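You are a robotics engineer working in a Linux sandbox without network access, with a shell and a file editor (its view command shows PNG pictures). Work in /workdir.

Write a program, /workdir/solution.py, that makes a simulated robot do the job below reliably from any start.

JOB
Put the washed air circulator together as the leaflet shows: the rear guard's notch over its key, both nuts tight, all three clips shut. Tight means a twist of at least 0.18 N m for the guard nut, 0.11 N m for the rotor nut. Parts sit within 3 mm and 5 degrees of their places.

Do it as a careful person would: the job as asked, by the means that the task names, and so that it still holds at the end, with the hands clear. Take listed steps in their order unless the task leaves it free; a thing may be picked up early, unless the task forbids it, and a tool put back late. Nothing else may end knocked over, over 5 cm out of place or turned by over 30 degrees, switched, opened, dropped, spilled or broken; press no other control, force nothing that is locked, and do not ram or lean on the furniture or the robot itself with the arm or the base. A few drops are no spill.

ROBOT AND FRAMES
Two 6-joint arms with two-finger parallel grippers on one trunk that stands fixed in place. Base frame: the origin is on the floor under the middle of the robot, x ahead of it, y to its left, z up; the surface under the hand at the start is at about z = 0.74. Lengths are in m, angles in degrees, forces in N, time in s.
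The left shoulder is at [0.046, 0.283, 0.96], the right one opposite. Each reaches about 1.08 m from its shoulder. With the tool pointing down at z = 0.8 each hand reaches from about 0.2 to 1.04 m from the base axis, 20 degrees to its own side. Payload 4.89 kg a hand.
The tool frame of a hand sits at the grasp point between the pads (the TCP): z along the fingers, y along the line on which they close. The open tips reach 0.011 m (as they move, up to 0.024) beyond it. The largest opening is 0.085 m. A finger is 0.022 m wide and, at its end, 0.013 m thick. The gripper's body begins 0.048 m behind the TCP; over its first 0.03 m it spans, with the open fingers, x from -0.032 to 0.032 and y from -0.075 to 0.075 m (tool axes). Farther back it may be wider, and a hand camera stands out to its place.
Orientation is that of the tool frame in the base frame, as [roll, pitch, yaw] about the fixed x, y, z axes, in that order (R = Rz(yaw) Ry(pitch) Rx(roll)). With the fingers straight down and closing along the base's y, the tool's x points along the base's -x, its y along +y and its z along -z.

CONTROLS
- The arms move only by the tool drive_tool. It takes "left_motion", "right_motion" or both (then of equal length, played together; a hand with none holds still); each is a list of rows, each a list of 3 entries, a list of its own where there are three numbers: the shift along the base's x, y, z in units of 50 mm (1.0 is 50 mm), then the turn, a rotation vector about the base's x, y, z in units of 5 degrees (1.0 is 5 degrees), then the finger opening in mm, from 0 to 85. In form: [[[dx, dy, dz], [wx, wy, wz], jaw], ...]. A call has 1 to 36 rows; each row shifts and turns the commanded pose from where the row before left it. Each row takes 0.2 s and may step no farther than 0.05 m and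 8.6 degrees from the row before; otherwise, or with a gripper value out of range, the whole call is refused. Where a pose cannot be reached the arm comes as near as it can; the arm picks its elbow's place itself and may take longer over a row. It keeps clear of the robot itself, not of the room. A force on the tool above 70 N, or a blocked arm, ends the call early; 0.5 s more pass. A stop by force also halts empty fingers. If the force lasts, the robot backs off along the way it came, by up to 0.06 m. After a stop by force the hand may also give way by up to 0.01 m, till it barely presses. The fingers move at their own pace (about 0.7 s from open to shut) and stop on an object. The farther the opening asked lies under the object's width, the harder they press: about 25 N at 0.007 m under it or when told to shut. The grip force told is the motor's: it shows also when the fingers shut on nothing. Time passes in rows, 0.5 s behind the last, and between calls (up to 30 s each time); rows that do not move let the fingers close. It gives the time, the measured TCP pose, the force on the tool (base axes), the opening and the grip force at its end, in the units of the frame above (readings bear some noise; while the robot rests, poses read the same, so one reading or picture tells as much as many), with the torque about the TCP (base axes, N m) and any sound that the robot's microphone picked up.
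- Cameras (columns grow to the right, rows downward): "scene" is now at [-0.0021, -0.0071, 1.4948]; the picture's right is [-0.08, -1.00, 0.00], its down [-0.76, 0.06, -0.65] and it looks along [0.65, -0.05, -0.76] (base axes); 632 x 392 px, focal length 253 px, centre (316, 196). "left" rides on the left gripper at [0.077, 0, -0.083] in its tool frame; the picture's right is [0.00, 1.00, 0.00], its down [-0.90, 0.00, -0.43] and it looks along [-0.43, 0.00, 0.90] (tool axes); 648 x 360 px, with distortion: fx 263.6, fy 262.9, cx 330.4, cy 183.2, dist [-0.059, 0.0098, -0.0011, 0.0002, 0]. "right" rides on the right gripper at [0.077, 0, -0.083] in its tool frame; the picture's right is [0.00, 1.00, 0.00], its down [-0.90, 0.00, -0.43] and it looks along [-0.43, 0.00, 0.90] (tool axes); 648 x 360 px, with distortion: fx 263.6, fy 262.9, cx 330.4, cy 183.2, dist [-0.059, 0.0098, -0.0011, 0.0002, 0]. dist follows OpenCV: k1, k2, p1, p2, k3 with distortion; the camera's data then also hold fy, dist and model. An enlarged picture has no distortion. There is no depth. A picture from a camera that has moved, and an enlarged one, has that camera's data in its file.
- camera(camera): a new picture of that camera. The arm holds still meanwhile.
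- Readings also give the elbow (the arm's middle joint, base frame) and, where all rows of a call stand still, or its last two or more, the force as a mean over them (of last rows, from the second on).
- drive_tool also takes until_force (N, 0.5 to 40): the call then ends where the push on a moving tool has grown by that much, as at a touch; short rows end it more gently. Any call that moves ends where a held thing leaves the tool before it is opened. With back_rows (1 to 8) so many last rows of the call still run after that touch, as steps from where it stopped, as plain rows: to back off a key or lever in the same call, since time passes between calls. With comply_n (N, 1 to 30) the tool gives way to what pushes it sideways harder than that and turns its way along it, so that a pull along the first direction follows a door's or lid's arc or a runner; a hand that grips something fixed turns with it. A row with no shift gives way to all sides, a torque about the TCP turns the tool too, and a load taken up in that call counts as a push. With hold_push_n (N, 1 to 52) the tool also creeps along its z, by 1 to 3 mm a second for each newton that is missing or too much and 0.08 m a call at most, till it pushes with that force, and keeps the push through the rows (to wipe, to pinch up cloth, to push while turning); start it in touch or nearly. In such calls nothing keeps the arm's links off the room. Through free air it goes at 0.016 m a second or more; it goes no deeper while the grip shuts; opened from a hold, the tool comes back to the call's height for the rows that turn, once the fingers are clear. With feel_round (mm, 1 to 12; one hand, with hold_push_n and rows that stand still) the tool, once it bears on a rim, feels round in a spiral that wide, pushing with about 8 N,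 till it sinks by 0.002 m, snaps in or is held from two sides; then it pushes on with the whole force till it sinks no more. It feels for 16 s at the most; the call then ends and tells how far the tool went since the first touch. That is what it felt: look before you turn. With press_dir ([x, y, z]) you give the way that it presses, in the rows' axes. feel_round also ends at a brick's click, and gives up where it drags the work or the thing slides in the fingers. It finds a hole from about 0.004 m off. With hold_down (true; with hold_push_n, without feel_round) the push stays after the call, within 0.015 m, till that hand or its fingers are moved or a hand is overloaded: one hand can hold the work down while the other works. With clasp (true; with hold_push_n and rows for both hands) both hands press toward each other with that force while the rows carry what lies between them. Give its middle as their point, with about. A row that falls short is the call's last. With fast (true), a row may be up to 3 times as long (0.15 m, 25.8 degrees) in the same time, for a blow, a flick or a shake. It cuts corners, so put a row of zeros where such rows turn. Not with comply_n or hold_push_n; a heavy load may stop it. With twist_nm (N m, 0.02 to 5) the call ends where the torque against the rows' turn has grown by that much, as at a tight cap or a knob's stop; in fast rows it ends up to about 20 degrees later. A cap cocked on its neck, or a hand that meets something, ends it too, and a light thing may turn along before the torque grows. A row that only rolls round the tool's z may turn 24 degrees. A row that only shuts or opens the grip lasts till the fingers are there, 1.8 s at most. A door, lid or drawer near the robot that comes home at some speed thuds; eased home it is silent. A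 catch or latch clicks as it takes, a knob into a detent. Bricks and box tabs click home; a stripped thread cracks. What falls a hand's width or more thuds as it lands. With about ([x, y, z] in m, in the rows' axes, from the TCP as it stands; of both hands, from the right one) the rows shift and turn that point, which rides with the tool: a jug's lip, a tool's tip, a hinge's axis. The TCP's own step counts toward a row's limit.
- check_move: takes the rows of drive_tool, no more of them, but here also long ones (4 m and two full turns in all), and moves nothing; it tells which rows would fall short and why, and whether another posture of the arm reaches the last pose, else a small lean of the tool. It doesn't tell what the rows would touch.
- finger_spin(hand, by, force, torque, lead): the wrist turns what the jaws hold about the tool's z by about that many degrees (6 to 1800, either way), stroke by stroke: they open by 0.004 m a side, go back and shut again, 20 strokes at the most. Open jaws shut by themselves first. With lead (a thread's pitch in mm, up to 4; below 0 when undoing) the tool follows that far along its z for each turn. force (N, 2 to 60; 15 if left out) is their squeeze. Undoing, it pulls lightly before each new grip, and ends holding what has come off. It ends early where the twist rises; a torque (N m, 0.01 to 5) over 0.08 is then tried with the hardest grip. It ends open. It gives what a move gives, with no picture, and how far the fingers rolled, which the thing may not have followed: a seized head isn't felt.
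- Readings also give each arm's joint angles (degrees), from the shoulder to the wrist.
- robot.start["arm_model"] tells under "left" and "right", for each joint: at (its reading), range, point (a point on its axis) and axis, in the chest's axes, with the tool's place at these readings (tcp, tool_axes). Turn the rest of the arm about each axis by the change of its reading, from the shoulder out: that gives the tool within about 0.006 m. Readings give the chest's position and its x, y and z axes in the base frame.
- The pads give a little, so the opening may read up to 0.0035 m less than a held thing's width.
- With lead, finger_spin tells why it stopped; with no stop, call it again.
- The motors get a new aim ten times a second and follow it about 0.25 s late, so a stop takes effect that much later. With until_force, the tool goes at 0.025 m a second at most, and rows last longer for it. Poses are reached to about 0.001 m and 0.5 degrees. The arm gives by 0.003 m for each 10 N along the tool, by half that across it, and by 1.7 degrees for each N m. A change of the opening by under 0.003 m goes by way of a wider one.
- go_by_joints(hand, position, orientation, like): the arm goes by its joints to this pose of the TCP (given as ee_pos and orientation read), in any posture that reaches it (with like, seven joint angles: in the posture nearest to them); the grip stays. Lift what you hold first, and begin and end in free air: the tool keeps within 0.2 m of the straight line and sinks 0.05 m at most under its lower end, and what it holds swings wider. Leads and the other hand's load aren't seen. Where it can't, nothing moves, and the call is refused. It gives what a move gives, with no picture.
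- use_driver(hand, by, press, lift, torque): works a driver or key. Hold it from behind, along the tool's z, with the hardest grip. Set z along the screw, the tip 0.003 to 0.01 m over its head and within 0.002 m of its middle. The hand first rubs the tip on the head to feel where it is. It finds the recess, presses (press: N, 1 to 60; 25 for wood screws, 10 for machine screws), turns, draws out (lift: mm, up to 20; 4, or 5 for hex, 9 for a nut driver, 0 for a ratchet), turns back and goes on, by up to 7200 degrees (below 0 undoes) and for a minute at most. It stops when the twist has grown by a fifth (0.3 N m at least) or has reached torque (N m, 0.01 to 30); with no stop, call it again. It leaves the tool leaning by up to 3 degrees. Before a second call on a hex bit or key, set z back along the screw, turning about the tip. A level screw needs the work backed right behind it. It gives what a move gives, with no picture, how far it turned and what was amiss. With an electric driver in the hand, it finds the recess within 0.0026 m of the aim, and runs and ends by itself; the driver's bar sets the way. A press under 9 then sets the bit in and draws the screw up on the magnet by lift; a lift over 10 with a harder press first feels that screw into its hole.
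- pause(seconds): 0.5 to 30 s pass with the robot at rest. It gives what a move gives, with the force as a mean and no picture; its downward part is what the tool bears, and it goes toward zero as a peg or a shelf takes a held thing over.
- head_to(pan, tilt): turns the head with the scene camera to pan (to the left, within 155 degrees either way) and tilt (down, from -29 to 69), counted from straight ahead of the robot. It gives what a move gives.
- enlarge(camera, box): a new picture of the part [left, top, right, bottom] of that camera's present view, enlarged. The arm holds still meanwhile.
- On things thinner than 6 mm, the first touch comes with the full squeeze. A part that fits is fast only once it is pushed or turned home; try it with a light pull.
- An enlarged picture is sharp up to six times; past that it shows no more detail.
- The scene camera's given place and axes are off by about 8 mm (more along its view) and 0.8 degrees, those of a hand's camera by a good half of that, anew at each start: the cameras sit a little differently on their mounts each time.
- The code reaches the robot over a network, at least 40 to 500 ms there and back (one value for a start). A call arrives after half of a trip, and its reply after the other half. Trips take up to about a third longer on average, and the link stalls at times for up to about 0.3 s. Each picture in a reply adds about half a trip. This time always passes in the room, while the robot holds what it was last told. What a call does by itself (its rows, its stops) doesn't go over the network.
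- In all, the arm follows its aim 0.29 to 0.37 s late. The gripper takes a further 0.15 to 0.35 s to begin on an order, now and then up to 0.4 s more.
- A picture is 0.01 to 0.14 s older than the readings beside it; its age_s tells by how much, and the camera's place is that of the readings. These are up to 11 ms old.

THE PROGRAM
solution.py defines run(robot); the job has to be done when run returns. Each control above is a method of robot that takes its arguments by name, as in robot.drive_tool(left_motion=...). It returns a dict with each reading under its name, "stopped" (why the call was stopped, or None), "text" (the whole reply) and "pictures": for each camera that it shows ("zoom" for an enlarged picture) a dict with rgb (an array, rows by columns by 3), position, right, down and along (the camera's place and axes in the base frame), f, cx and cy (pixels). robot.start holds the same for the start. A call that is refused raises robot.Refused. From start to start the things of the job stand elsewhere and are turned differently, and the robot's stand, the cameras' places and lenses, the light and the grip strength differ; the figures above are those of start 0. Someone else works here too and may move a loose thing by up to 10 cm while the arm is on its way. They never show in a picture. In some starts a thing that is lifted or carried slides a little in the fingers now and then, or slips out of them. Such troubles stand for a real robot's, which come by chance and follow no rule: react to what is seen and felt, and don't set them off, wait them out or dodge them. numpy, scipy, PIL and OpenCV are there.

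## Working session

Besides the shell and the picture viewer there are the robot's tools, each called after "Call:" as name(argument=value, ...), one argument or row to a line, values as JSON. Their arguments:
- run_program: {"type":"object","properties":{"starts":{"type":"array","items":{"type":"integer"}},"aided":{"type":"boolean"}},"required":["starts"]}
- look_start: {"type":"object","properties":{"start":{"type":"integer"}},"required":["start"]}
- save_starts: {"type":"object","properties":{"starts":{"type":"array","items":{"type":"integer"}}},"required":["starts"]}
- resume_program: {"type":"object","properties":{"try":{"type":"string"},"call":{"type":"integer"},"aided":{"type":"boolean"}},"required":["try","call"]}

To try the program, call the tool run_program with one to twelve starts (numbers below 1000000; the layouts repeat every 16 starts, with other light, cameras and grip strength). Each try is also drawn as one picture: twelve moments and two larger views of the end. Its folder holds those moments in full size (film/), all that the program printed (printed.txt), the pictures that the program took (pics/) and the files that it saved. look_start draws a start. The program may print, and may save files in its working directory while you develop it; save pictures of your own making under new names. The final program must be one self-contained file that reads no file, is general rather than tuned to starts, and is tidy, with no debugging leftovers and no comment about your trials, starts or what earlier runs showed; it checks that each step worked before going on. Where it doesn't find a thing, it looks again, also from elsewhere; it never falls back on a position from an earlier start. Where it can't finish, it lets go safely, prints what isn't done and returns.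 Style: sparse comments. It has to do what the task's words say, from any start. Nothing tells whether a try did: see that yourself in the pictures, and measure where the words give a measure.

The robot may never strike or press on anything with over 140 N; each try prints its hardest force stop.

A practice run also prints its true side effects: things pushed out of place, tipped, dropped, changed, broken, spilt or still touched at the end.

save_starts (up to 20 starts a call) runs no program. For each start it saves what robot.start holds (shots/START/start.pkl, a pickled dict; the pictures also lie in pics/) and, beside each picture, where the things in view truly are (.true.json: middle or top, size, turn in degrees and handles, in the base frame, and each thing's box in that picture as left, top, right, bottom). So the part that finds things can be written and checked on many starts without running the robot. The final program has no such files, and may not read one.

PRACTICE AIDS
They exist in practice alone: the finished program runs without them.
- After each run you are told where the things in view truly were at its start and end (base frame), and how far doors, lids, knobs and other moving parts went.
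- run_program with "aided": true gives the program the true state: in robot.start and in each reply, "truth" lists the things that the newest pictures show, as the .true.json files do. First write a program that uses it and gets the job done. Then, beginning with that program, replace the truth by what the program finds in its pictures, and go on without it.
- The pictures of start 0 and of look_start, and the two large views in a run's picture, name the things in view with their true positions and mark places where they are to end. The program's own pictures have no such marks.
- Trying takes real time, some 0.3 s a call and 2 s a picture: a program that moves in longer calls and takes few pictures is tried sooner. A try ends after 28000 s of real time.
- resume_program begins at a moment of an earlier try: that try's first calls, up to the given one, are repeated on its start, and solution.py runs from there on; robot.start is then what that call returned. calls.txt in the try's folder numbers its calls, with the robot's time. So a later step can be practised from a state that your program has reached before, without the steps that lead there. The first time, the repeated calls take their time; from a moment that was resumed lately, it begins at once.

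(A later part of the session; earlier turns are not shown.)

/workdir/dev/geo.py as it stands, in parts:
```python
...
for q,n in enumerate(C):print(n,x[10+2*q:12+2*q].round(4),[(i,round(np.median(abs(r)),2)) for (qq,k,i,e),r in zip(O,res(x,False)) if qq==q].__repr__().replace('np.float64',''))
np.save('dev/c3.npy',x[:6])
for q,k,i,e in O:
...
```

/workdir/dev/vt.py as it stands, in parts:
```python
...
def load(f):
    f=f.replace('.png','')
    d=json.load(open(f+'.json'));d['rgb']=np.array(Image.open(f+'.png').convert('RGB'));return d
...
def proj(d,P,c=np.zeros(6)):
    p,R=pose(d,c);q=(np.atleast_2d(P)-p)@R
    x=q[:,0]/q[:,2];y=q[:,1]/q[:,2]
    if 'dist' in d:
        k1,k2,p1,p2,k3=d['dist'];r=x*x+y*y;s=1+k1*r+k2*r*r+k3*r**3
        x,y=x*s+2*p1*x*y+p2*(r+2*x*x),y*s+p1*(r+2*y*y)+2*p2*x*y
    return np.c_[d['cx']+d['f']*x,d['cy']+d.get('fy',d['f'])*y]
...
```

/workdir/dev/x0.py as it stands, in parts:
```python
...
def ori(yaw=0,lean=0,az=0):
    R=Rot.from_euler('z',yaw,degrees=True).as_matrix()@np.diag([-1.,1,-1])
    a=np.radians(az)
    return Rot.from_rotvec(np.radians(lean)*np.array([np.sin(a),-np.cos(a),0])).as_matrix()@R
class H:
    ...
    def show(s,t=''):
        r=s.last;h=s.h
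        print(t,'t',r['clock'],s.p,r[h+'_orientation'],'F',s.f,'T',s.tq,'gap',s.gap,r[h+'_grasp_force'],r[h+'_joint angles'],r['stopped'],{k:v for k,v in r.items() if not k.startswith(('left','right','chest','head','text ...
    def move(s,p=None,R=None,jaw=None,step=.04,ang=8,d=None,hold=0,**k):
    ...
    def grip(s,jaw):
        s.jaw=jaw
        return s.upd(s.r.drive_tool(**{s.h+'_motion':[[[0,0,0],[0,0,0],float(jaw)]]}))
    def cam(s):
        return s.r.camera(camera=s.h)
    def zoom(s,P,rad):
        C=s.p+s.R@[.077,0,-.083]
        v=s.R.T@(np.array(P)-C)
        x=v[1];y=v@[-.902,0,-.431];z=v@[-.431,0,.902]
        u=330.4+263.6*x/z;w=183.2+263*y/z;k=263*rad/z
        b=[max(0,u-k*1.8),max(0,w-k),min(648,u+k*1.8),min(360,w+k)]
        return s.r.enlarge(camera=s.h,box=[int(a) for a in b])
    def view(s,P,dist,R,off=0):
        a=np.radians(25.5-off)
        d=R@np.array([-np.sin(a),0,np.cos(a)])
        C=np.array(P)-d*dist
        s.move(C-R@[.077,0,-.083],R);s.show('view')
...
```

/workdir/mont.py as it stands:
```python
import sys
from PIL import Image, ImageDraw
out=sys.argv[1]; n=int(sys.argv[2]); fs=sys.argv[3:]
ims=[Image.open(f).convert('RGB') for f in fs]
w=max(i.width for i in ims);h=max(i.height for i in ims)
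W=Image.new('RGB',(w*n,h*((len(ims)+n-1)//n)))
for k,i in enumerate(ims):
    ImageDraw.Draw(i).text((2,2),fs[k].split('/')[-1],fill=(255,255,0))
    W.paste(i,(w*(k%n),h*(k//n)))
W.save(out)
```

View /workdir/pics/m.png

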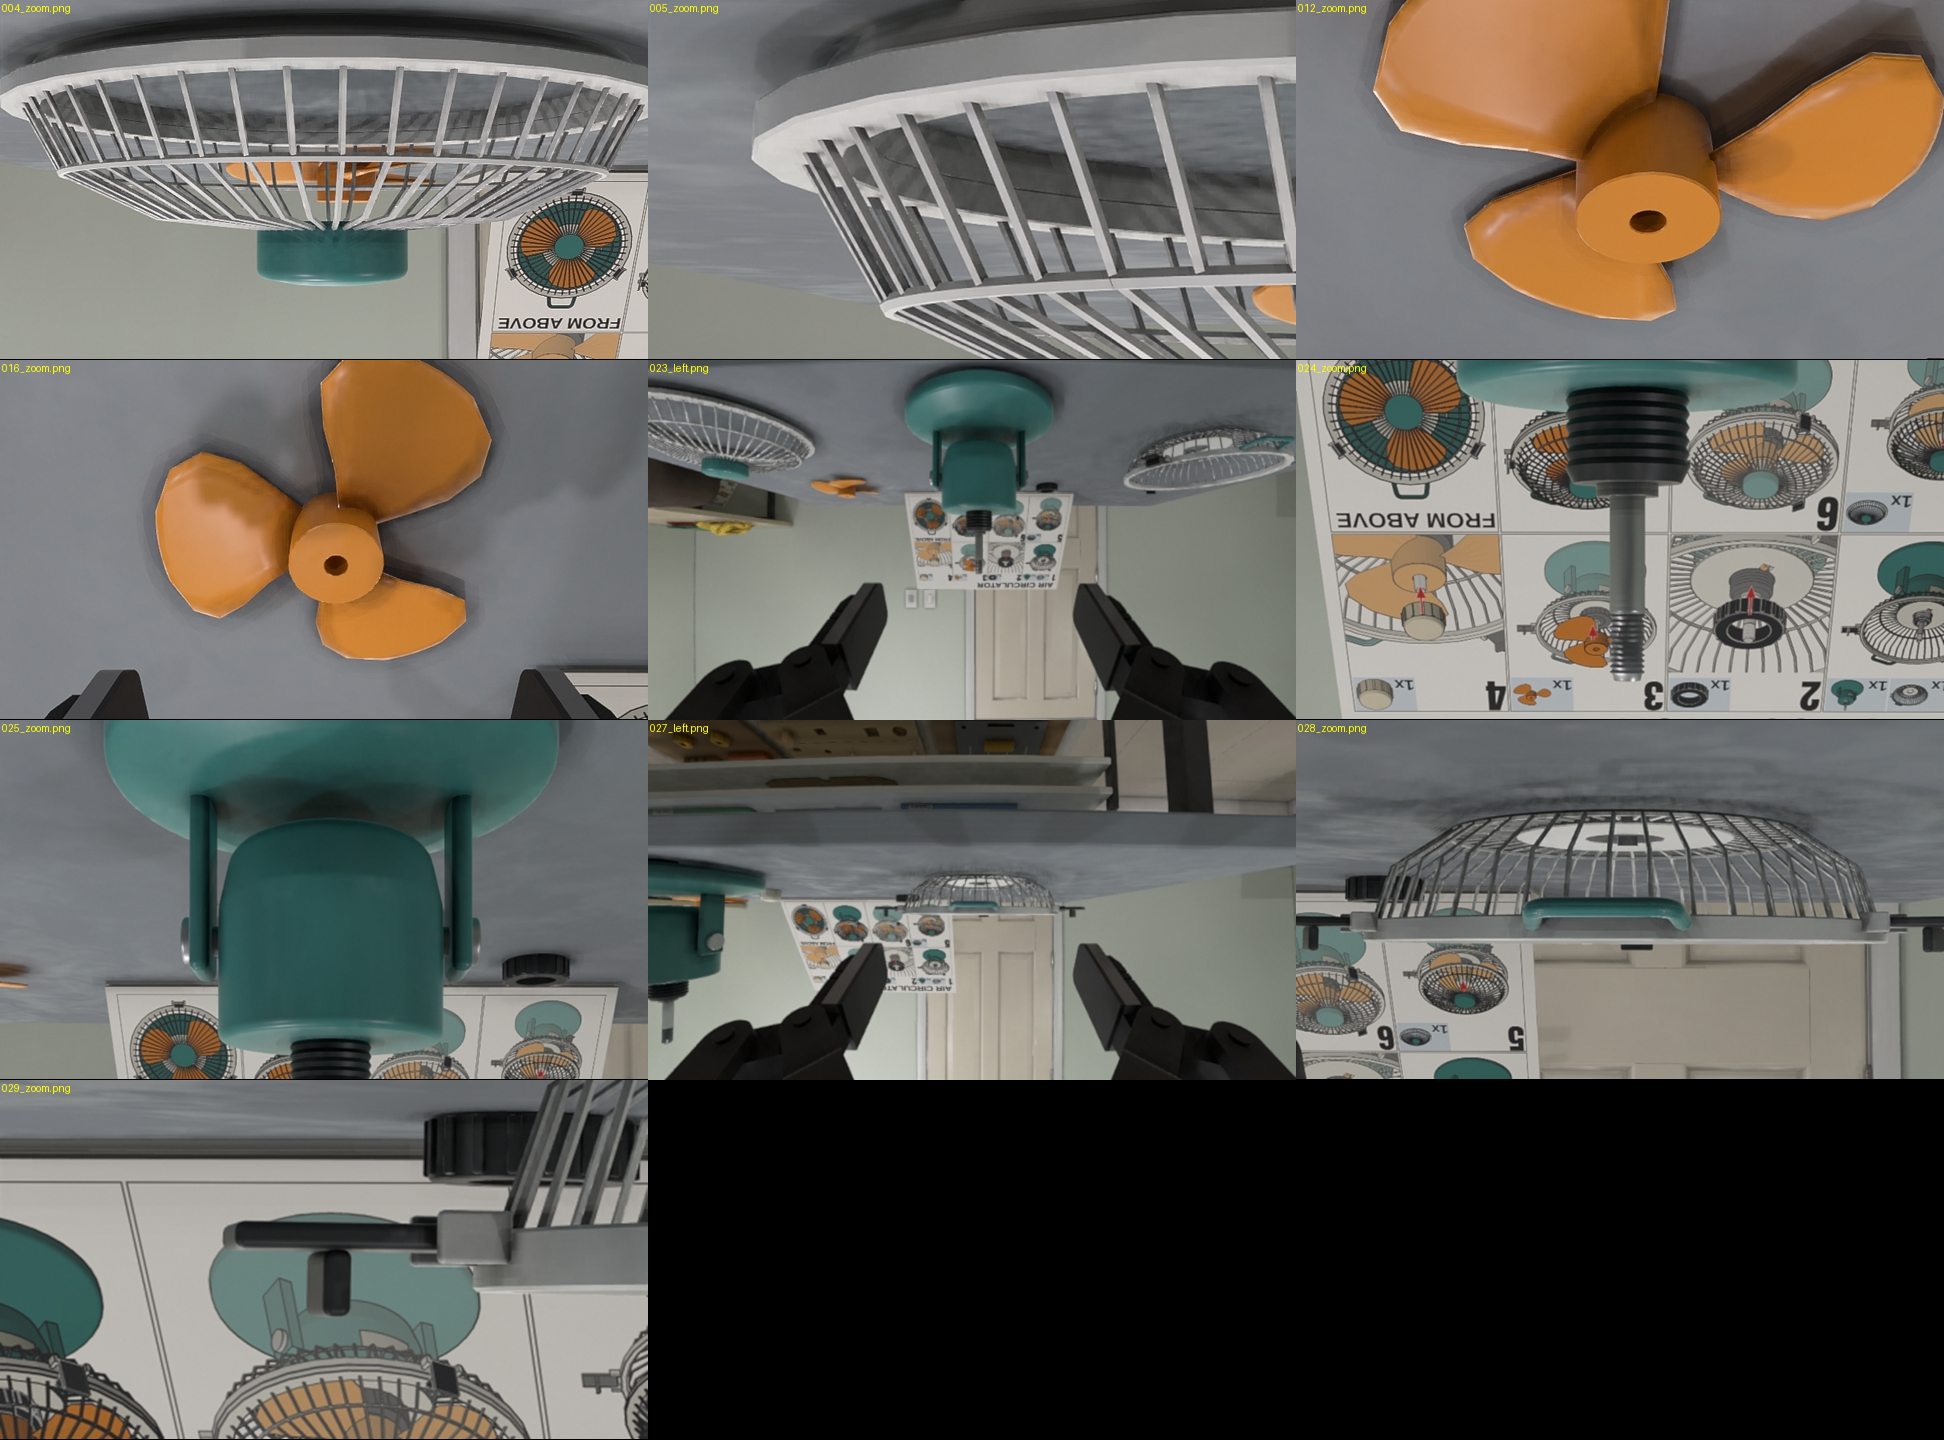

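View /workdir/pics/m2.png

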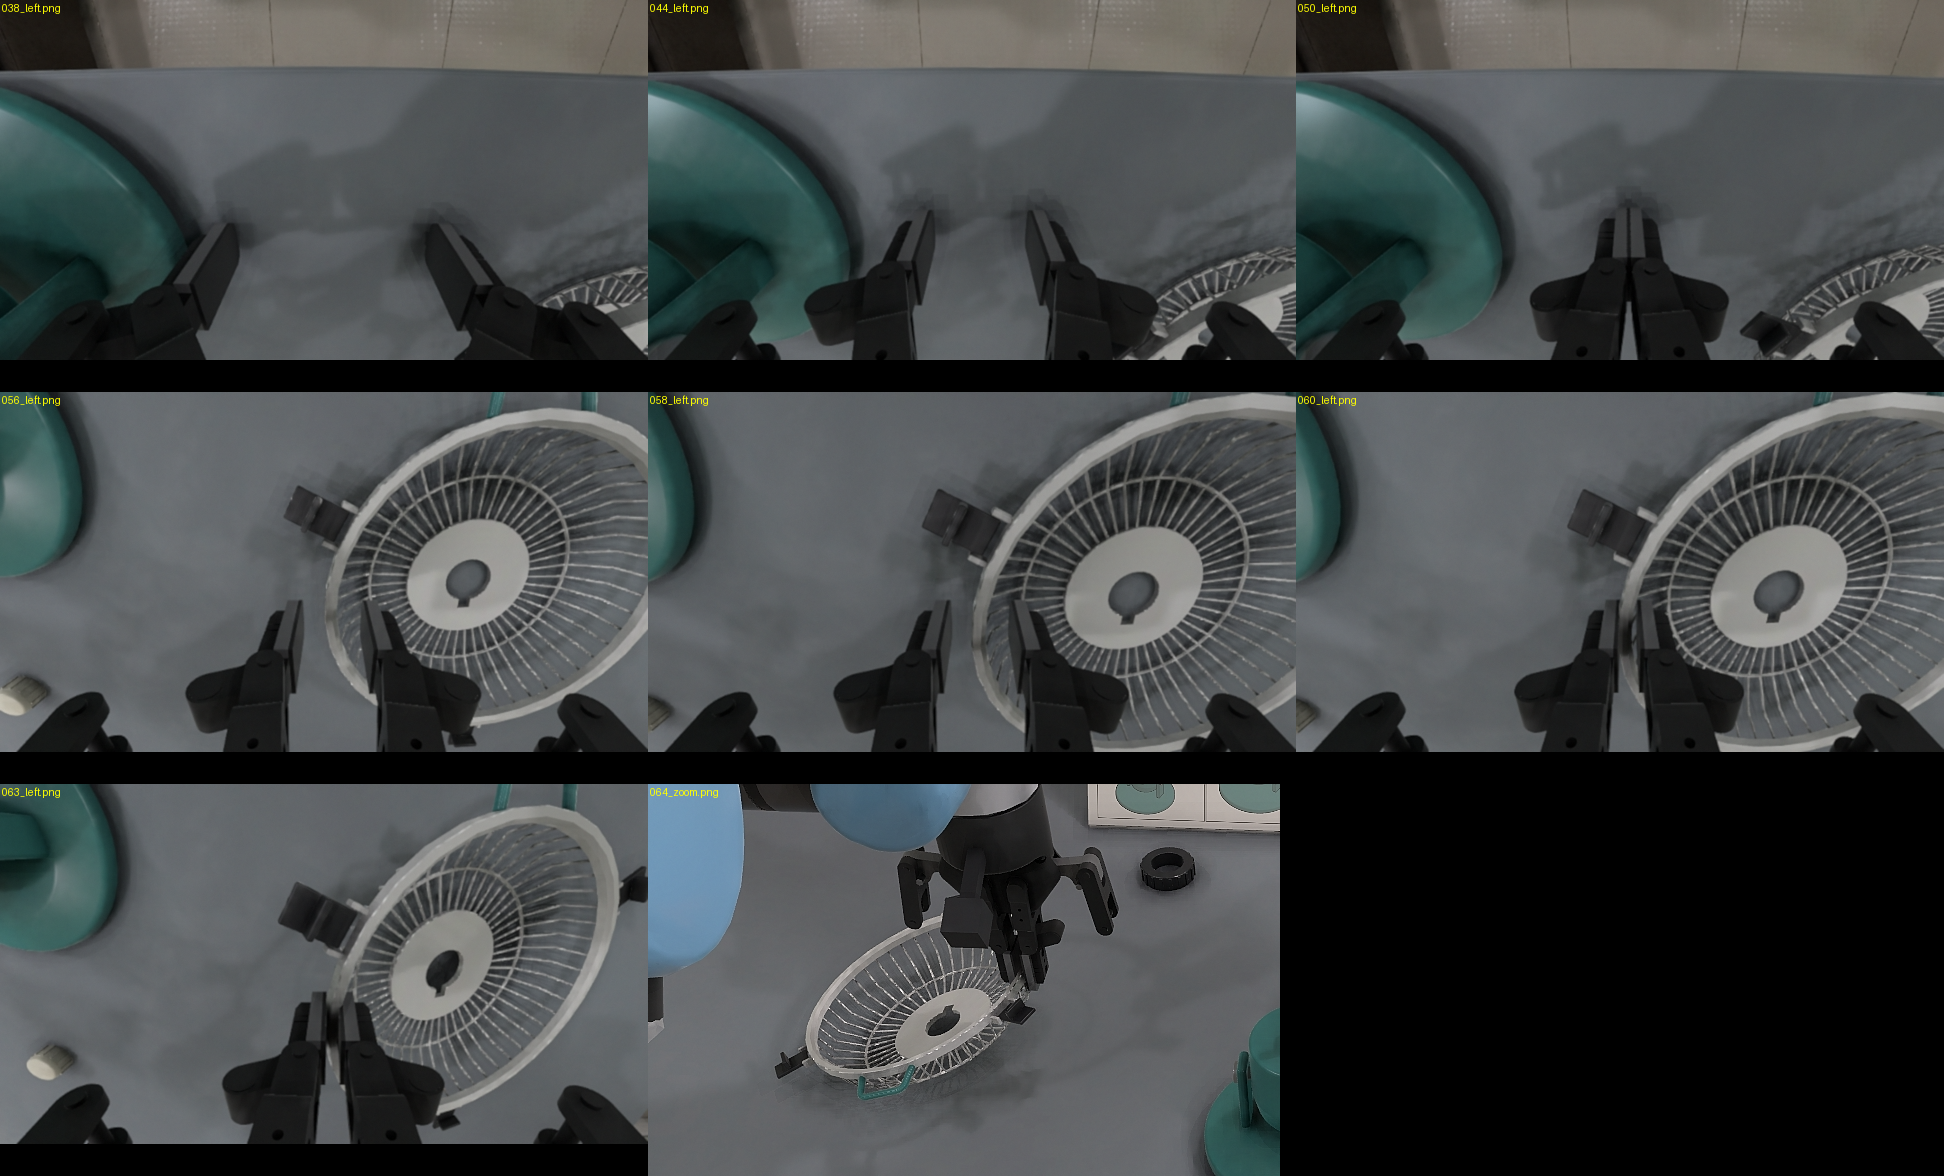

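```bash
cd /workdir; cat > dev/side.py <<'E'
import sys;sys.path.insert(0,'dev')
from vt import *
c=np.load('dev/c3.npy')
def plane(f,c,o,ex,xr,zr,res):
    d=load(f);X,Z=np.meshgrid(np.arange(*xr,res),np.arange(zr[1],zr[0],-res))
    P=np.array([o[0],o[1],.74])+X.reshape(-1,1)*np.array(ex)+Z.reshape(-1,1)*[0,0,1]
    uv=proj(d,P,c).reshape(*X.shape,2).astype(np.float32)
    I=cv2.remap(d['rgb'],uv[...,0],uv[...,1],cv2.INTER_CUBIC)
    for x in np.arange(np.ceil(xr[0]*100)/100,xr[1],.01):
        u=int(round((x-xr[0])/res));I[::3,min(u,I.shape[1]-1)]=(255,0,0);cv2.putText(I,'%d'%round(x*1000),(u,12),0,.4,(255,255,0))
    for z in np.arange(np.ceil(zr[0]*100)/100,zr[1],.01):
        u=int(round((zr[1]-z)/res));I[min(u,I.shape[0]-1),::3]=(255,0,0);cv2.putText(I,'%d'%round(z*1000),(0,u),0,.4,(255,255,0))
    return I
R='runs/005_start3/pics/'
Image.fromarray(plane(R+'024_zoom',c,[.6863,.0794],[0,1,0],(-.04,.04),(.1,.175),.00012)).save('pics/a.png')
Image.fromarray(plane(R+'029_zoom',c,[.7657,.3812],[-.4525,-.892,0],(.065,.135),(.01,.06),.0001)).save('pics/b.png')
Image.fromarray(plane(R+'028_zoom',c,[.7657,.3812],[0,1,0],(-.0,.11),(-.005,.06),.00015)).save('pics/c.png')
Image.fromarray(plane(R+'004_zoom',np.zeros(6),[.711,-.22],[0,1,0],(-.1,.03),(-.01,.07),.00018)).save('pics/d.png')
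E
python3 dev/side.py; python3 mont.py pics/m.png 2 pics/[abcd].png
```

```text
(no output)
```

View /workdir/pics/m.png

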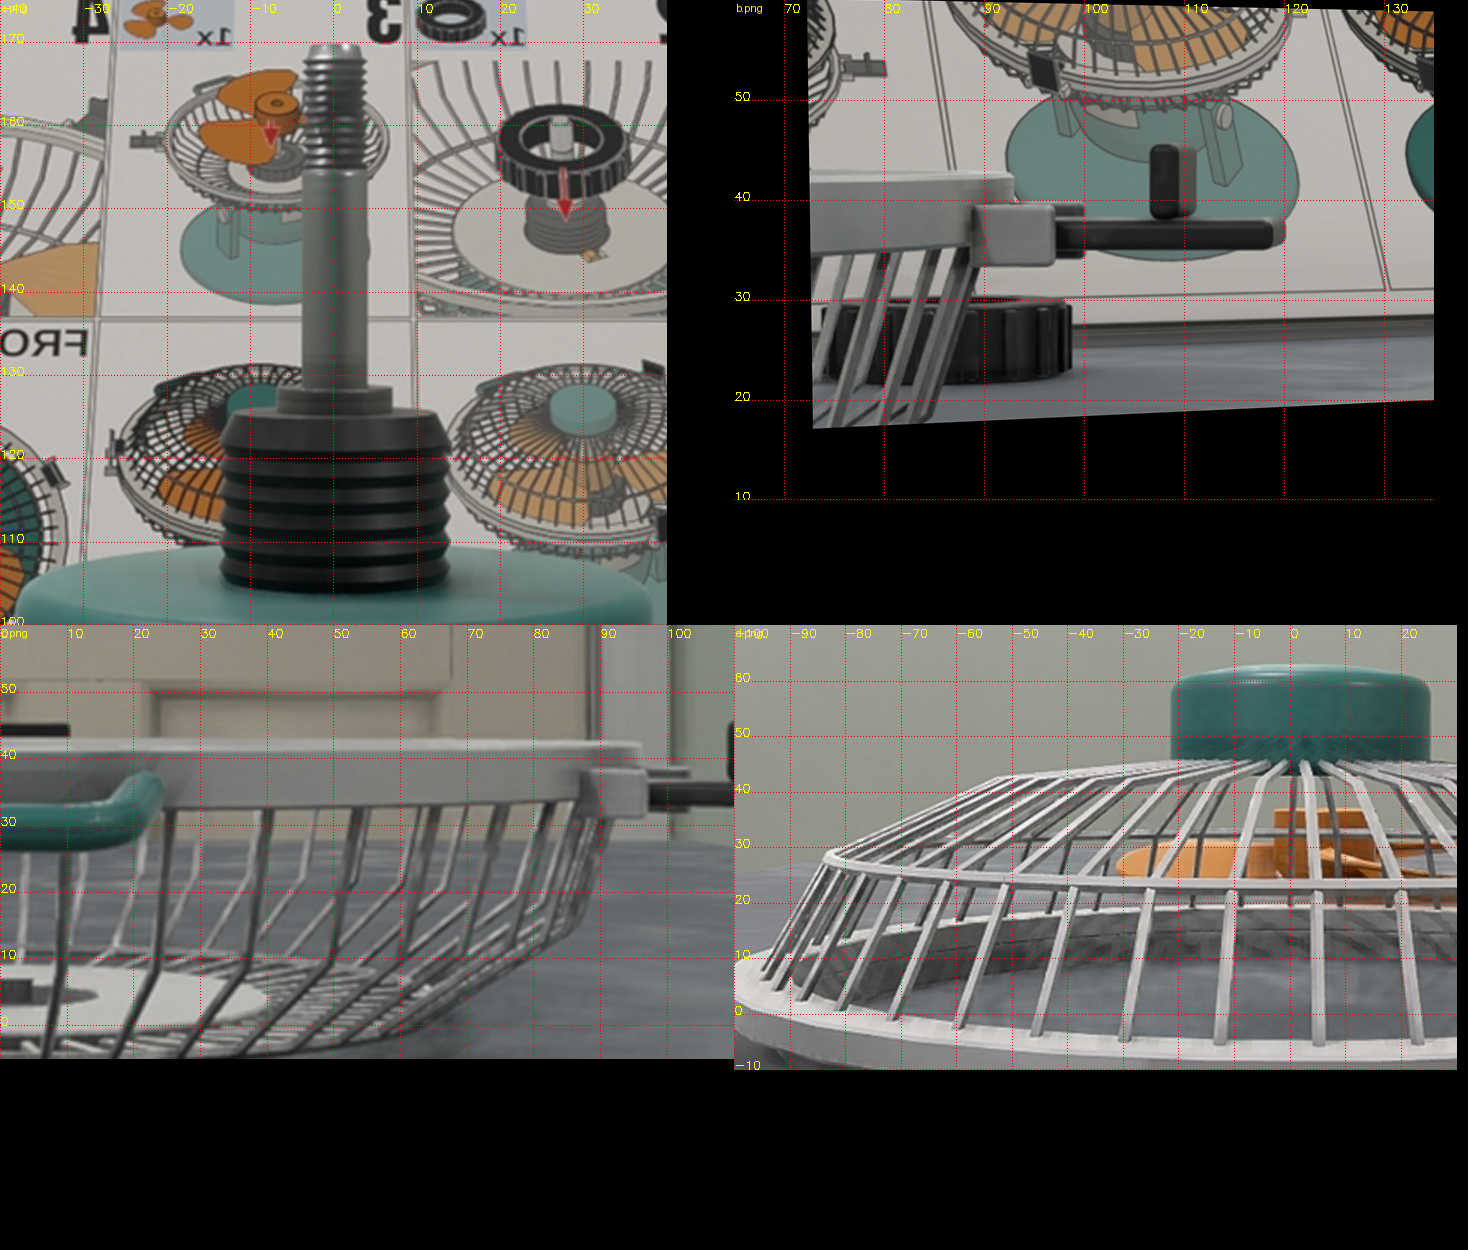

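```bash
cd /workdir; cat > dev/e3.py <<'E'
def run(robot):
    L=H(robot,'left')
    g=np.array([.7657,.3812,.7785]);m=np.array([.6863,.0794,0])
    L.move([.75,.27,.9],ori(0,0,0),jaw=24);L.show()
    for i in range(3):
        L.move(L.p,hold=2);L.show('hold')
    for i in range(3):
        L.move([.75,.27,.9],ori(0,0,0));L.show('corr')
    for t,dep in ((18,.006),(14,.006),(22,.006),(18,.003)):
        R=ori(0,t,90);P=g+[0,-.088,0]-dep*R[:,2]
        L.move(P-.04*R[:,2],R,jaw=24);L.move(P,R,step=.004,until_force=3);L.show('down')
        L.grip(0);L.show('grip')
        L.move(d=[0,0,.04],step=.01,hold=3);L.show('lift');r=L.cam();print([(x['name'],x['centre'],x.get('tilt'),x.get('pivot')) for x in r['truth'] if 'rear' in x['name'] or 'clip' in x['name']])
        L.move(d=[0,0,-.04],step=.005,until_force=3);L.show('set');L.grip(24);L.move(d=-.04*R[:,2])
E
cat dev/x0.py dev/e3.py > solution.py
```

```text
(no output)
```

Call:
run_program(
  starts=[3],
  aided=true,
)

```text
start 3: the program ran to its end; ended at 63 s after 39 calls; force stops 0; side effects: none; picture: runs/006_start3/film.png
truly, at the start (base frame, m): circulator motor middle [0.687, 0.079, 0.824], turned 90.0 degrees; rear wire guard middle [0.757, 0.38, 0.761], turned 93.0 degrees; rotor middle [0.981, -0.214, 0.754], turned 169.0 degrees; front wire guard middle [0.711, -0.22, 0.769], turned -151.0 degrees; guard nut middle [0.998, 0.23, 0.748], turned -65.0 degrees; rotor nut middle [0.878, 0.025, 0.751], turned 46.0 degrees; left guard clip middle [0.718, 0.285, 0.777], turned to -0.0 degrees (shut 90.0, open 0.0); right guard clip middle [0.707, 0.471, 0.777], turned to -0.0 degrees (shut 90.0, open 0.0)
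truly, at the end (base frame, m): circulator motor middle [0.687, 0.079, 0.824], turned 90.0 degrees; rear wire guard middle [0.76, 0.386, 0.761], turned 91.0 degrees; rotor middle [0.981, -0.214, 0.754], turned 169.0 degrees; front wire guard middle [0.711, -0.22, 0.769], turned -151.0 degrees; guard nut middle [0.998, 0.23, 0.748], turned -65.0 degrees; rotor nut middle [0.878, 0.025, 0.751], turned 46.0 degrees; left guard clip middle [0.717, 0.292, 0.777], turned to -0.0 degrees (shut 90.0, open 0.0); right guard clip middle [0.713, 0.479, 0.777], turned to -0.0 degrees (shut 90.0, open 0.0); leaflet middle [1.16, 0.105, 0.873], turned -90.0 degrees
truly, parts that move: left guard clip turns from 90 (shut) to 0 (open) degrees: -0 at the start, -0 to -0 on the way, -0 at the end; right guard clip turns from 90 (shut) to 0 (open) degrees: -0 at the start, -0 to -0 on the way, -0 at the end; lower guard clip turns from 90 (shut) to 0 (open) degrees: -0 at the start, -0 to -0 on the way, -0 at the end
7], None, [0.724, 0.297, 0.815]), ('lower guard clip', [0.876, 0.386, 0.81], None, [0.865, 0.386, 0.809]), ('right guard clip', [0.711, 0.473, 0.805], None, [0.717, 0.463, 0.805])]
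set t 34.5 [0.7657 0.2918 0.7877] [165.6, 0.0, -179.9] F [0.  0.6 0. ] T [ 0.06 -0.01  0.01] gap 0.0068 23.5 [4.4, 45.5, 0.0, 81.0, 125.4, 104.4, 4.6] stopped in row 9 (left hand): the force on the tool changed by as much as was asked; the commanded pose now lies on the row's line, as far along as the tool got {}
down t 40.9 [0.7662 0.2914 0.7837] [157.9, 0.0, -179.9] F [0.3 0.2 0.8] T [-0.02 -0.03  0.03] gap 0.0241 0.0 [6.8, 47.5, 0.0, 79.2, 123.9, 111.9, 7.5] None {}
grip t 42.3 [0.7661 0.2915 0.7832] [158.0, -0.1, 179.7] F [-0.4 -0.3 -0.7] T [-0.06 -0.01 -0.05] gap 0.0068 23.8 [6.8, 47.5, 0.0, 79.3, 124.1, 111.8, 7.0] None {}
lift t 44.7 [0.7662 0.2916 0.8231] [158.0, -0.1, 179.7] F [ 0.2  0.3 -0.1] T [-0.11  0.    0.02] gap 0.0068 23.2 [6.8, 44.3, 0.0, 78.3, 120.0, 111.8, 7.0] None {}
[('rear wire guard', [0.76, 0.383, 0.804], 2, None), ('left guard clip', [0.718, 0.288, 0.817], None, [0.724, 0.298, 0.816]), ('lower guard clip', [0.877, 0.385, 0.819], None, [0.866, 0.384, 0.818]), ('right guard clip', [0.714, 0.474, 0.823], None, [0.72, 0.464, 0.821])]
set t 47.5 [0.7663 0.2918 0.7843] [158.0, -0.1, 179.7] F [-0.8  0.4  0.2] T [-0.1   0.04  0.  ] gap 0.0068 23.4 [6.8, 47.4, 0.0, 79.3, 124.0, 111.8, 7.0] None {}
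down t 53.9 [0.7657 0.2934 0.7819] [161.9, -0.3, -179.9] F [-0.1  0.2 -0.9] T [-0.01 -0.01 -0.02] gap 0.024 0.1 [5.4, 46.8, 0.0, 80.1, 124.8, 108.0, 5.8] None {}
grip t 55.3 [0.7657 0.2934 0.7816] [162.0, -0.3, -179.9] F [-0.1  0.1  0.5] T [-0.05  0.02 -0.01] gap 0.0064 23.1 [5.4, 46.8, 0.0, 80.2, 124.8, 107.9, 5.8] None {}
lift t 57.8 [0.7657 0.2932 0.8215] [162.0, -0.3, -179.9] F [ 0.   0.2 -0.8] T [-0.07  0.01  0.  ] gap 0.007 23.7 [5.4, 43.6, 0.0, 79.1, 120.6, 107.8, 5.8] None {}
[('rear wire guard', [0.759, 0.382, 0.774], 10, None), ('left guard clip', [0.717, 0.292, 0.807], None, [0.723, 0.302, 0.804]), ('lower guard clip', [0.876, 0.388, 0.788], None, [0.864, 0.388, 0.787]), ('right guard clip', [0.712, 0.476, 0.776], None, [0.718, 0.466, 0.776])]
set t 60.4 [0.7663 0.2928 0.7924] [162.1, -0.3, -179.9] F [-0.3 -0.5 -0.1] T [-0.09  0.04  0.  ] gap 0.0063 23.4 [5.4, 46.0, 0.0, 79.8, 123.6, 107.8, 5.8] stopped in row 9 (left hand): the force on the tool changed by as much as was asked; the commanded pose now lies on the row's line, as far along as the tool got {}
```

```bash
cd /workdir; cat runs/006*/printed.txt | cut -c1-400
```

```text
 t 2.4 [0.7503 0.2709 0.8996] [180.0, -0.1, -180.0] F [ 0.   0.4 -0.4] T [0.   0.02 0.01] gap 0.0242 0.0 [1.3, 34.4, 0.0, 81.1, 115.4, 90.0, 1.3] None {}
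hold t 3.8 [0.7502 0.271  0.8998] [180.0, 0.0, -180.0] F [0.  0.4 0.3] T [ 0.01 -0.02  0.02] gap 0.0242 0.2 [1.3, 34.3, 0.0, 81.3, 115.6, 90.0, 1.3] None {}
hold t 5.2 [0.7502 0.271  0.8997] [180.0, 0.0, -180.0] F [-0.2  1.1  0.4] T [0.   0.04 0.02] gap 0.0242 0.1 [1.3, 34.3, 0.0, 81.3, 115.6, 90.0, 1.3] None {}
hold t 6.6 [0.7502 0.2709 0.8997] [180.0, 0.0, -180.0] F [-0.7  0.3 -0.1] T [0.02 0.01 0.  ] gap 0.0242 0.0 [1.3, 34.3, 0.0, 81.3, 115.6, 90.0, 1.3] None {}
corr t 7.6 [0.7504 0.2701 0.9005] [180.0, 0.0, -180.0] F [ 0.1 -0.4 -0.3] T [-0.02 -0.01  0.02] gap 0.0242 0.1 [1.3, 34.3, 0.0, 81.1, 115.5, 90.0, 1.4] None {}
corr t 8.6 [0.7493 0.2699 0.8995] [180.0, 0.0, -180.0] F [ 0.4  0.2 -0.1] T [ 0.01 -0.03 -0.02] gap 0.0242 0.1 [1.3, 34.3, 0.0, 81.4, 115.7, 90.0, 1.4] None {}
corr t 9.6 [0.7503 0.2699 0.9002] [180.0, 0.0, -180.0] F [0.4 0.5 0.1] T [-0.02 -0.01  0.02] gap 0.0242 0.0 [1.3, 34.3, 0.0, 81.2, 115.5, 90.0, 1.4] None {}
down t 14.1 [0.7654 0.2918 0.7835] [162.0, 0.1, -179.9] F [0.7 0.  0.6] T [ 0.03 -0.02 -0.01] gap 0.0242 0.1 [5.5, 46.5, 0.0, 80.5, 125.2, 107.9, 6.0] None {}
grip t 15.7 [0.7653 0.2918 0.7833] [162.1, 0.1, -179.8] F [ 0.6  0.3 -0.7] T [-0.07  0.    0.01] gap 0.0066 23.1 [5.5, 46.5, 0.0, 80.5, 125.3, 107.8, 5.9] None {}
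lift t 18.1 [0.7651 0.2917 0.8235] [161.8, 0.0, -179.9] F [-0.7  0.5 -1. ] T [-0.08  0.    0.02] gap 0.0066 23.2 [5.6, 43.4, 0.0, 79.3, 120.9, 108.1, 6.0] None {}
[('rear wire guard', [0.758, 0.382, 0.802], 0, None), ('left guard clip', [0.718, 0.287, 0.818], None, [0.723, 0.297, 0.816]), ('lower guard clip', [0.875, 0.386, 0.817], None, [0.864, 0.386, 0.816]), ('right guard clip', [0.71, 0.473, 0.819], None, [0.717, 0.463, 0.817])]
set t 20.9 [0.7655 0.2921 0.784 ] [161.8, 0.0, -179.9] F [ 0.2 -0.6 -1.8] T [-0.1  -0.01  0.01] gap 0.0066 23.4 [5.6, 46.5, 0.0, 80.3, 125.0, 108.1, 6.0] None {}
down t 27.7 [0.7654 0.292  0.7843] [166.0, 0.0, 179.8] F [0.5 0.5 0.1] T [-0.01 -0.01 -0.01] gap 0.0241 0.1 [4.2, 45.7, 0.0, 81.3, 126.0, 104.0, 4.1] None {}
grip t 29.1 [0.7656 0.292  0.7848] [165.5, -0.1, -179.9] F [ 1.5 -0.5  1.8] T [ 0.31  0.06 -0.06] gap 0.0068 24.0 [4.4, 45.8, 0.0, 81.0, 125.6, 104.4, 4.6] None {}
lift t 31.5 [0.7661 0.292  0.8236] [166.2, 0.0, -179.9] F [ 0.1  0.1 -0.1] T [-0.07  0.01 -0.03] gap 0.0068 23.6 [4.1, 42.7, 0.0, 80.1, 121.7, 103.7, 4.4] None {}
[('rear wire guard', [0.759, 0.381, 0.795], 4, None), ('left guard clip', [0.719, 0.287, 0.817], None, [0.724, 0.297, 0.815]), ('lower guard clip', [0.876, 0.386, 0.81], None, [0.865, 0.386, 0.809]), ('right guard clip', [0.711, 0.473, 0.805], None, [0.717, 0.463, 0.805])]
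set t 34.5 [0.7657 0.2918 0.7877] [165.6, 0.0, -179.9] F [0.  0.6 0. ] T [ 0.06 -0.01  0.01] gap 0.0068 23.5 [4.4, 45.5, 0.0, 81.0, 125.4, 104.4, 4.6] stopped in row 9 (left hand): the force on the tool changed by as much as was asked; the commanded pose now lies on the row's line, as far along as the tool got {}
down t 40.9 [0.7662 0.2914 0.7837] [157.9, 0.0, -179.9] F [0.3 0.2 0.8] T [-0.02 -0.03  0.03] gap 0.0241 0.0 [6.8, 47.5, 0.0, 79.2, 123.9, 111.9, 7.5] None {}
grip t 42.3 [0.7661 0.2915 0.7832] [158.0, -0.1, 179.7] F [-0.4 -0.3 -0.7] T [-0.06 -0.01 -0.05] gap 0.0068 23.8 [6.8, 47.5, 0.0, 79.3, 124.1, 111.8, 7.0] None {}
lift t 44.7 [0.7662 0.2916 0.8231] [158.0, -0.1, 179.7] F [ 0.2  0.3 -0.1] T [-0.11  0.    0.02] gap 0.0068 23.2 [6.8, 44.3, 0.0, 78.3, 120.0, 111.8, 7.0] None {}
[('rear wire guard', [0.76, 0.383, 0.804], 2, None), ('left guard clip', [0.718, 0.288, 0.817], None, [0.724, 0.298, 0.816]), ('lower guard clip', [0.877, 0.385, 0.819], None, [0.866, 0.384, 0.818]), ('right guard clip', [0.714, 0.474, 0.823], None, [0.72, 0.464, 0.821])]
set t 47.5 [0.7663 0.2918 0.7843] [158.0, -0.1, 179.7] F [-0.8  0.4  0.2] T [-0.1   0.04  0.  ] gap 0.0068 23.4 [6.8, 47.4, 0.0, 79.3, 124.0, 111.8, 7.0] None {}
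down t 53.9 [0.7657 0.2934 0.7819] [161.9, -0.3, -179.9] F [-0.1  0.2 -0.9] T [-0.01 -0.01 -0.02] gap 0.024 0.1 [5.4, 46.8, 0.0, 80.1, 124.8, 108.0, 5.8] None {}
grip t 55.3 [0.7657 0.2934 0.7816] [162.0, -0.3, -179.9] F [-0.1  0.1  0.5] T [-0.05  0.02 -0.01] gap 0.0064 23.1 [5.4, 46.8, 0.0, 80.2, 124.8, 107.9, 5.8] None {}
lift t 57.8 [0.7657 0.2932 0.8215] [162.0, -0.3, -179.9] F [ 0.   0.2 -0.8] T [-0.07  0.01  0.  ] gap 0.007 23.7 [5.4, 43.6, 0.0, 79.1, 120.6, 107.8, 5.8] None {}
[('rear wire guard', [0.759, 0.382, 0.774], 10, None), ('left guard clip', [0.717, 0.292, 0.807], None, [0.723, 0.302, 0.804]), ('lower guard clip', [0.876, 0.388, 0.788], None, [0.864, 0.388, 0.787]), ('right guard clip', [0.712, 0.476, 0.776], None, [0.718, 0.466, 0.776])]
set t 60.4 [0.7663 0.2928 0.7924] [162.1, -0.3, -179.9] F [-0.3 -0.5 -0.1] T [-0.09  0.04  0.  ] gap 0.0063 23.4 [5.4, 46.0, 0.0, 79.8, 123.6, 107.8, 5.8] stopped in row 9 (left hand): the force on the tool changed by as much as was asked; the commanded pose now lies on the row's line, as far along as the tool got {}
```

```bash
cd /workdir; cat >> dev/x0.py <<'E'
def tr(r,*names):
    print('   TRUTH',[(x['name'],x['centre'],x.get('yaw'),x.get('tilt'),x.get('now')) for x in r['truth'] if any(n in x['name'] for n in names)])
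def exact(L,p,R,tol=.0004):
    for i in range(5):
        L.move(p,R,step=.02)
        if np.linalg.norm((L.p-p)[:2])<tol:break
def Rz(a):return Rot.from_euler('z',a,degrees=True).as_matrix()
E
cat > dev/e4.py <<'E'
def run(robot):
    L=H(robot,'left')
    g=np.array([.7657,.3812,.7785]);m=np.array([.6863,.0794,0])
    L.move([.75,.27,.9],ori(0,0,0),jaw=24)
    R=ori(0,18,90);P=g+[0,-.088,0]-.007*R[:,2]
    L.move(P-.04*R[:,2],R,jaw=24);L.move(P,R,step=.004,until_force=3)
    L.grip(0);L.show('grip')
    rel=L.p-[.7657,.3812,.74];R0=L.R
    L.move(d=[0,0,.19],step=.02);tr(L.cam(),'rear')
    R=Rz(-3)@R0;P=m+[0,0,.92]+Rz(-3)@rel
    L.move(P,R,step=.02);L.cam()
    exact(L,P-[0,0,.045],R);L.show('over');tr(L.cam(),'rear')
    L.move(d=[0,0,-.035],step=.002,until_force=3);L.show('down');print(L.p[2]-rel[2]);tr(L.cam(),'rear','motor')
    L.grip(24);L.move(d=-.04*R[:,2]);L.move(d=[0,0,.05])
    L.view(m+[0,0,.87],.18,ori(0),20);L.cam();tr(L.zoom(m+[0,0,.85],.04),'rear','motor')
    n=np.array([.998,.23,.748])
    R=ori(0,12,0)
    L.move([.9,.23,.95],R,jaw=65);L.move([.994,.23,.8],R);L.move([.9945,.23,.7655],R,step=.004,until_force=3);L.show('nut');L.grip(0);L.show();L.cam()
    L.move(d=[0,0,.02]);L.move([.8,.35,.79]);L.move(d=[0,0,-.03],step=.002,until_force=3);L.show('set');L.grip(65);L.move(d=[0,0,.05]);L.move(R=ori());tr(L.cam(),'nut')
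E
cat dev/x0.py dev/e4.py > solution.py
```

```text
(no output)
```

Call:
run_program(
  starts=[3],
  aided=true,
)

```text
start 3: the program ran to its end; ended at 46 s after 31 calls; force stops 0; side effects: none; picture: runs/007_start3/film.png
truly, at the start (base frame, m): circulator motor middle [0.687, 0.079, 0.824], turned 90.0 degrees; rear wire guard middle [0.757, 0.38, 0.761], turned 93.0 degrees; rotor middle [0.981, -0.214, 0.754], turned 169.0 degrees; front wire guard middle [0.711, -0.22, 0.769], turned -151.0 degrees; guard nut middle [0.998, 0.23, 0.748], turned -65.0 degrees; rotor nut middle [0.878, 0.025, 0.751], turned 46.0 degrees; left guard clip middle [0.718, 0.285, 0.777], turned to -0.0 degrees (shut 90.0, open 0.0); right guard clip middle [0.707, 0.471, 0.777], turned to -0.0 degrees (shut 90.0, open 0.0)
truly, at the end (base frame, m): circulator motor middle [0.687, 0.079, 0.824], turned 90.0 degrees; rear wire guard middle [0.677, 0.08, 0.866], turned 88.0 degrees; rotor middle [0.981, -0.214, 0.754], turned 169.0 degrees; front wire guard middle [0.711, -0.22, 0.769], turned -151.0 degrees; guard nut middle [0.803, 0.349, 0.748], turned -65.0 degrees; rotor nut middle [0.878, 0.025, 0.751], turned 46.0 degrees; right guard clip middle [0.637, 0.175, 0.882], turned to -0.0 degrees (shut 90.0, open 0.0); left guard clip middle [0.63, -0.011, 0.882], turned to -0.0 degrees (shut 90.0, open 0.0); leaflet middle [1.16, 0.105, 0.873], turned -90.0 degrees
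truly, parts that move: left guard clip turns from 90 (shut) to 0 (open) degrees: -0 at the start, -0 to -0 on the way, -0 at the end; right guard clip turns from 90 (shut) to 0 (open) degrees: -0 at the start, -0 to -0 on the way, -0 at the end; lower guard clip turns from 90 (shut) to 0 (open) degrees: -0 at the start, -0 to -0 on the way, -0 at the end
grip t 8.5 [0.7657 0.2911 0.7844] [162.0, -0.1, -179.9] F [-0.1 -0.3  0.6] T [-0.06  0.01  0.04] gap 0.0064 23.8 [5.6, 46.5, 0.0, 80.2, 124.8, 107.9, 6.0] None {}
   TRUTH [('rear wire guard', [0.76, 0.381, 0.951], 92.0, 0, None)]
over t 18.1 [ 0.6813 -0.0103  0.9189] [162.4, 0.0, 177.3] F [ 0.2 -0.5 -0.8] T [-0.14  0.02  0.03] gap 0.0061 22.9 [29.5, 45.9, 0.0, 57.6, 95.4, 105.6, 27.9] None {}
   TRUTH [('rear wire guard', [0.678, 0.082, 0.886], 87.0, 3, None)]
down t 20.0 [ 0.6818 -0.0109  0.9141] [162.5, 0.0, 177.3] F [-0.2 -1.3 -0.2] T [-0.11 -0.01  0.01] gap 0.0061 22.2 [29.5, 46.2, 0.0, 57.9, 96.0, 105.6, 27.9] stopped in row 6 (left hand): the force on the tool changed by as much as was asked; the commanded pose now lies on the row's line, as far along as the tool got {}
0.8697
   TRUTH [('circulator motor', [0.687, 0.079, 0.824], 90.0, 0, None), ('rear wire guard', [0.678, 0.082, 0.884], 88.0, 1, None)]
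view t 25.6 [0.7459 0.0783 0.9666] [179.9, -0.1, -179.9] F [ 0.1  0.  -1. ] T [0.   0.03 0.  ] gap 0.0241 0.0 [16.4, 39.6, 0.0, 61.9, 101.4, 90.0, 16.5] None {}
   TRUTH [('circulator motor', [0.687, 0.079, 0.824], 90.0, 0, None), ('rear wire guard', [0.677, 0.08, 0.866], 88.0, 0, None)]
nut t 32.4 [0.9948 0.2304 0.7651] [-179.8, 12.1, -180.0] F [ 1.2 -0.3  0.5] T [ 0.04  0.02 -0.02] gap 0.0649 0.0 [3.5, 76.2, 0.0, 25.6, 113.9, 90.6, 3.4] None {}
 t 34.5 [0.9948 0.2303 0.7653] [-179.8, 12.1, -180.0] F [-0.3  0.3  0.2] T [-0.01  0.01 -0.03] gap 0.0449 23.5 [3.5, 76.2, 0.0, 25.6, 113.9, 90.6, 3.4] None {}
set t 41.6 [0.7998 0.3491 0.7655] [-179.8, 12.1, -180.0] F [-0.2  0.5  0.3] T [ 0.01 -0.02  0.03] gap 0.0449 23.7 [-5.3, 45.6, 0.0, 89.2, 146.9, 88.7, -5.2] stopped in row 16 (left hand): the force on the tool changed by as much as was asked; the commanded pose now lies on the row's line, as far along as the tool got {}
   TRUTH [('guard nut', [0.803, 0.349, 0.748], -65.0, 0, None), ('rotor nut', [0.878, 0.025, 0.751], 46.0, 0, None)]
```

```bash
cd /workdir; head -8 runs/007*/printed.txt | cut -c1-300; P=runs/007_start3/pics; python3 mont.py pics/m.png 3 $(ls $P/*.png | sed -n 5,16p); tail -1 runs/007*/calls.txt
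```

```text
grip t 8.5 [0.7657 0.2911 0.7844] [162.0, -0.1, -179.9] F [-0.1 -0.3  0.6] T [-0.06  0.01  0.04] gap 0.0064 23.8 [5.6, 46.5, 0.0, 80.2, 124.8, 107.9, 6.0] None {}
   TRUTH [('rear wire guard', [0.76, 0.381, 0.951], 92.0, 0, None)]
over t 18.1 [ 0.6813 -0.0103  0.9189] [162.4, 0.0, 177.3] F [ 0.2 -0.5 -0.8] T [-0.14  0.02  0.03] gap 0.0061 22.9 [29.5, 45.9, 0.0, 57.6, 95.4, 105.6, 27.9] None {}
   TRUTH [('rear wire guard', [0.678, 0.082, 0.886], 87.0, 3, None)]
down t 20.0 [ 0.6818 -0.0109  0.9141] [162.5, 0.0, 177.3] F [-0.2 -1.3 -0.2] T [-0.11 -0.01  0.01] gap 0.0061 22.2 [29.5, 46.2, 0.0, 57.9, 96.0, 105.6, 27.9] stopped in row 6 (left hand): the force on the tool changed by as much as was asked; the commanded pose now lies on the row's line, as far alo
0.8697
   TRUTH [('circulator motor', [0.687, 0.079, 0.824], 90.0, 0, None), ('rear wire guard', [0.678, 0.082, 0.884], 88.0, 1, None)]
view t 25.6 [0.7459 0.0783 0.9666] [179.9, -0.1, -179.9] F [ 0.1  0.  -1. ] T [0.   0.03 0.  ] gap 0.0241 0.0 [16.4, 39.6, 0.0, 61.9, 101.4, 90.0, 16.5] None {}
31 45.7 s camera
```

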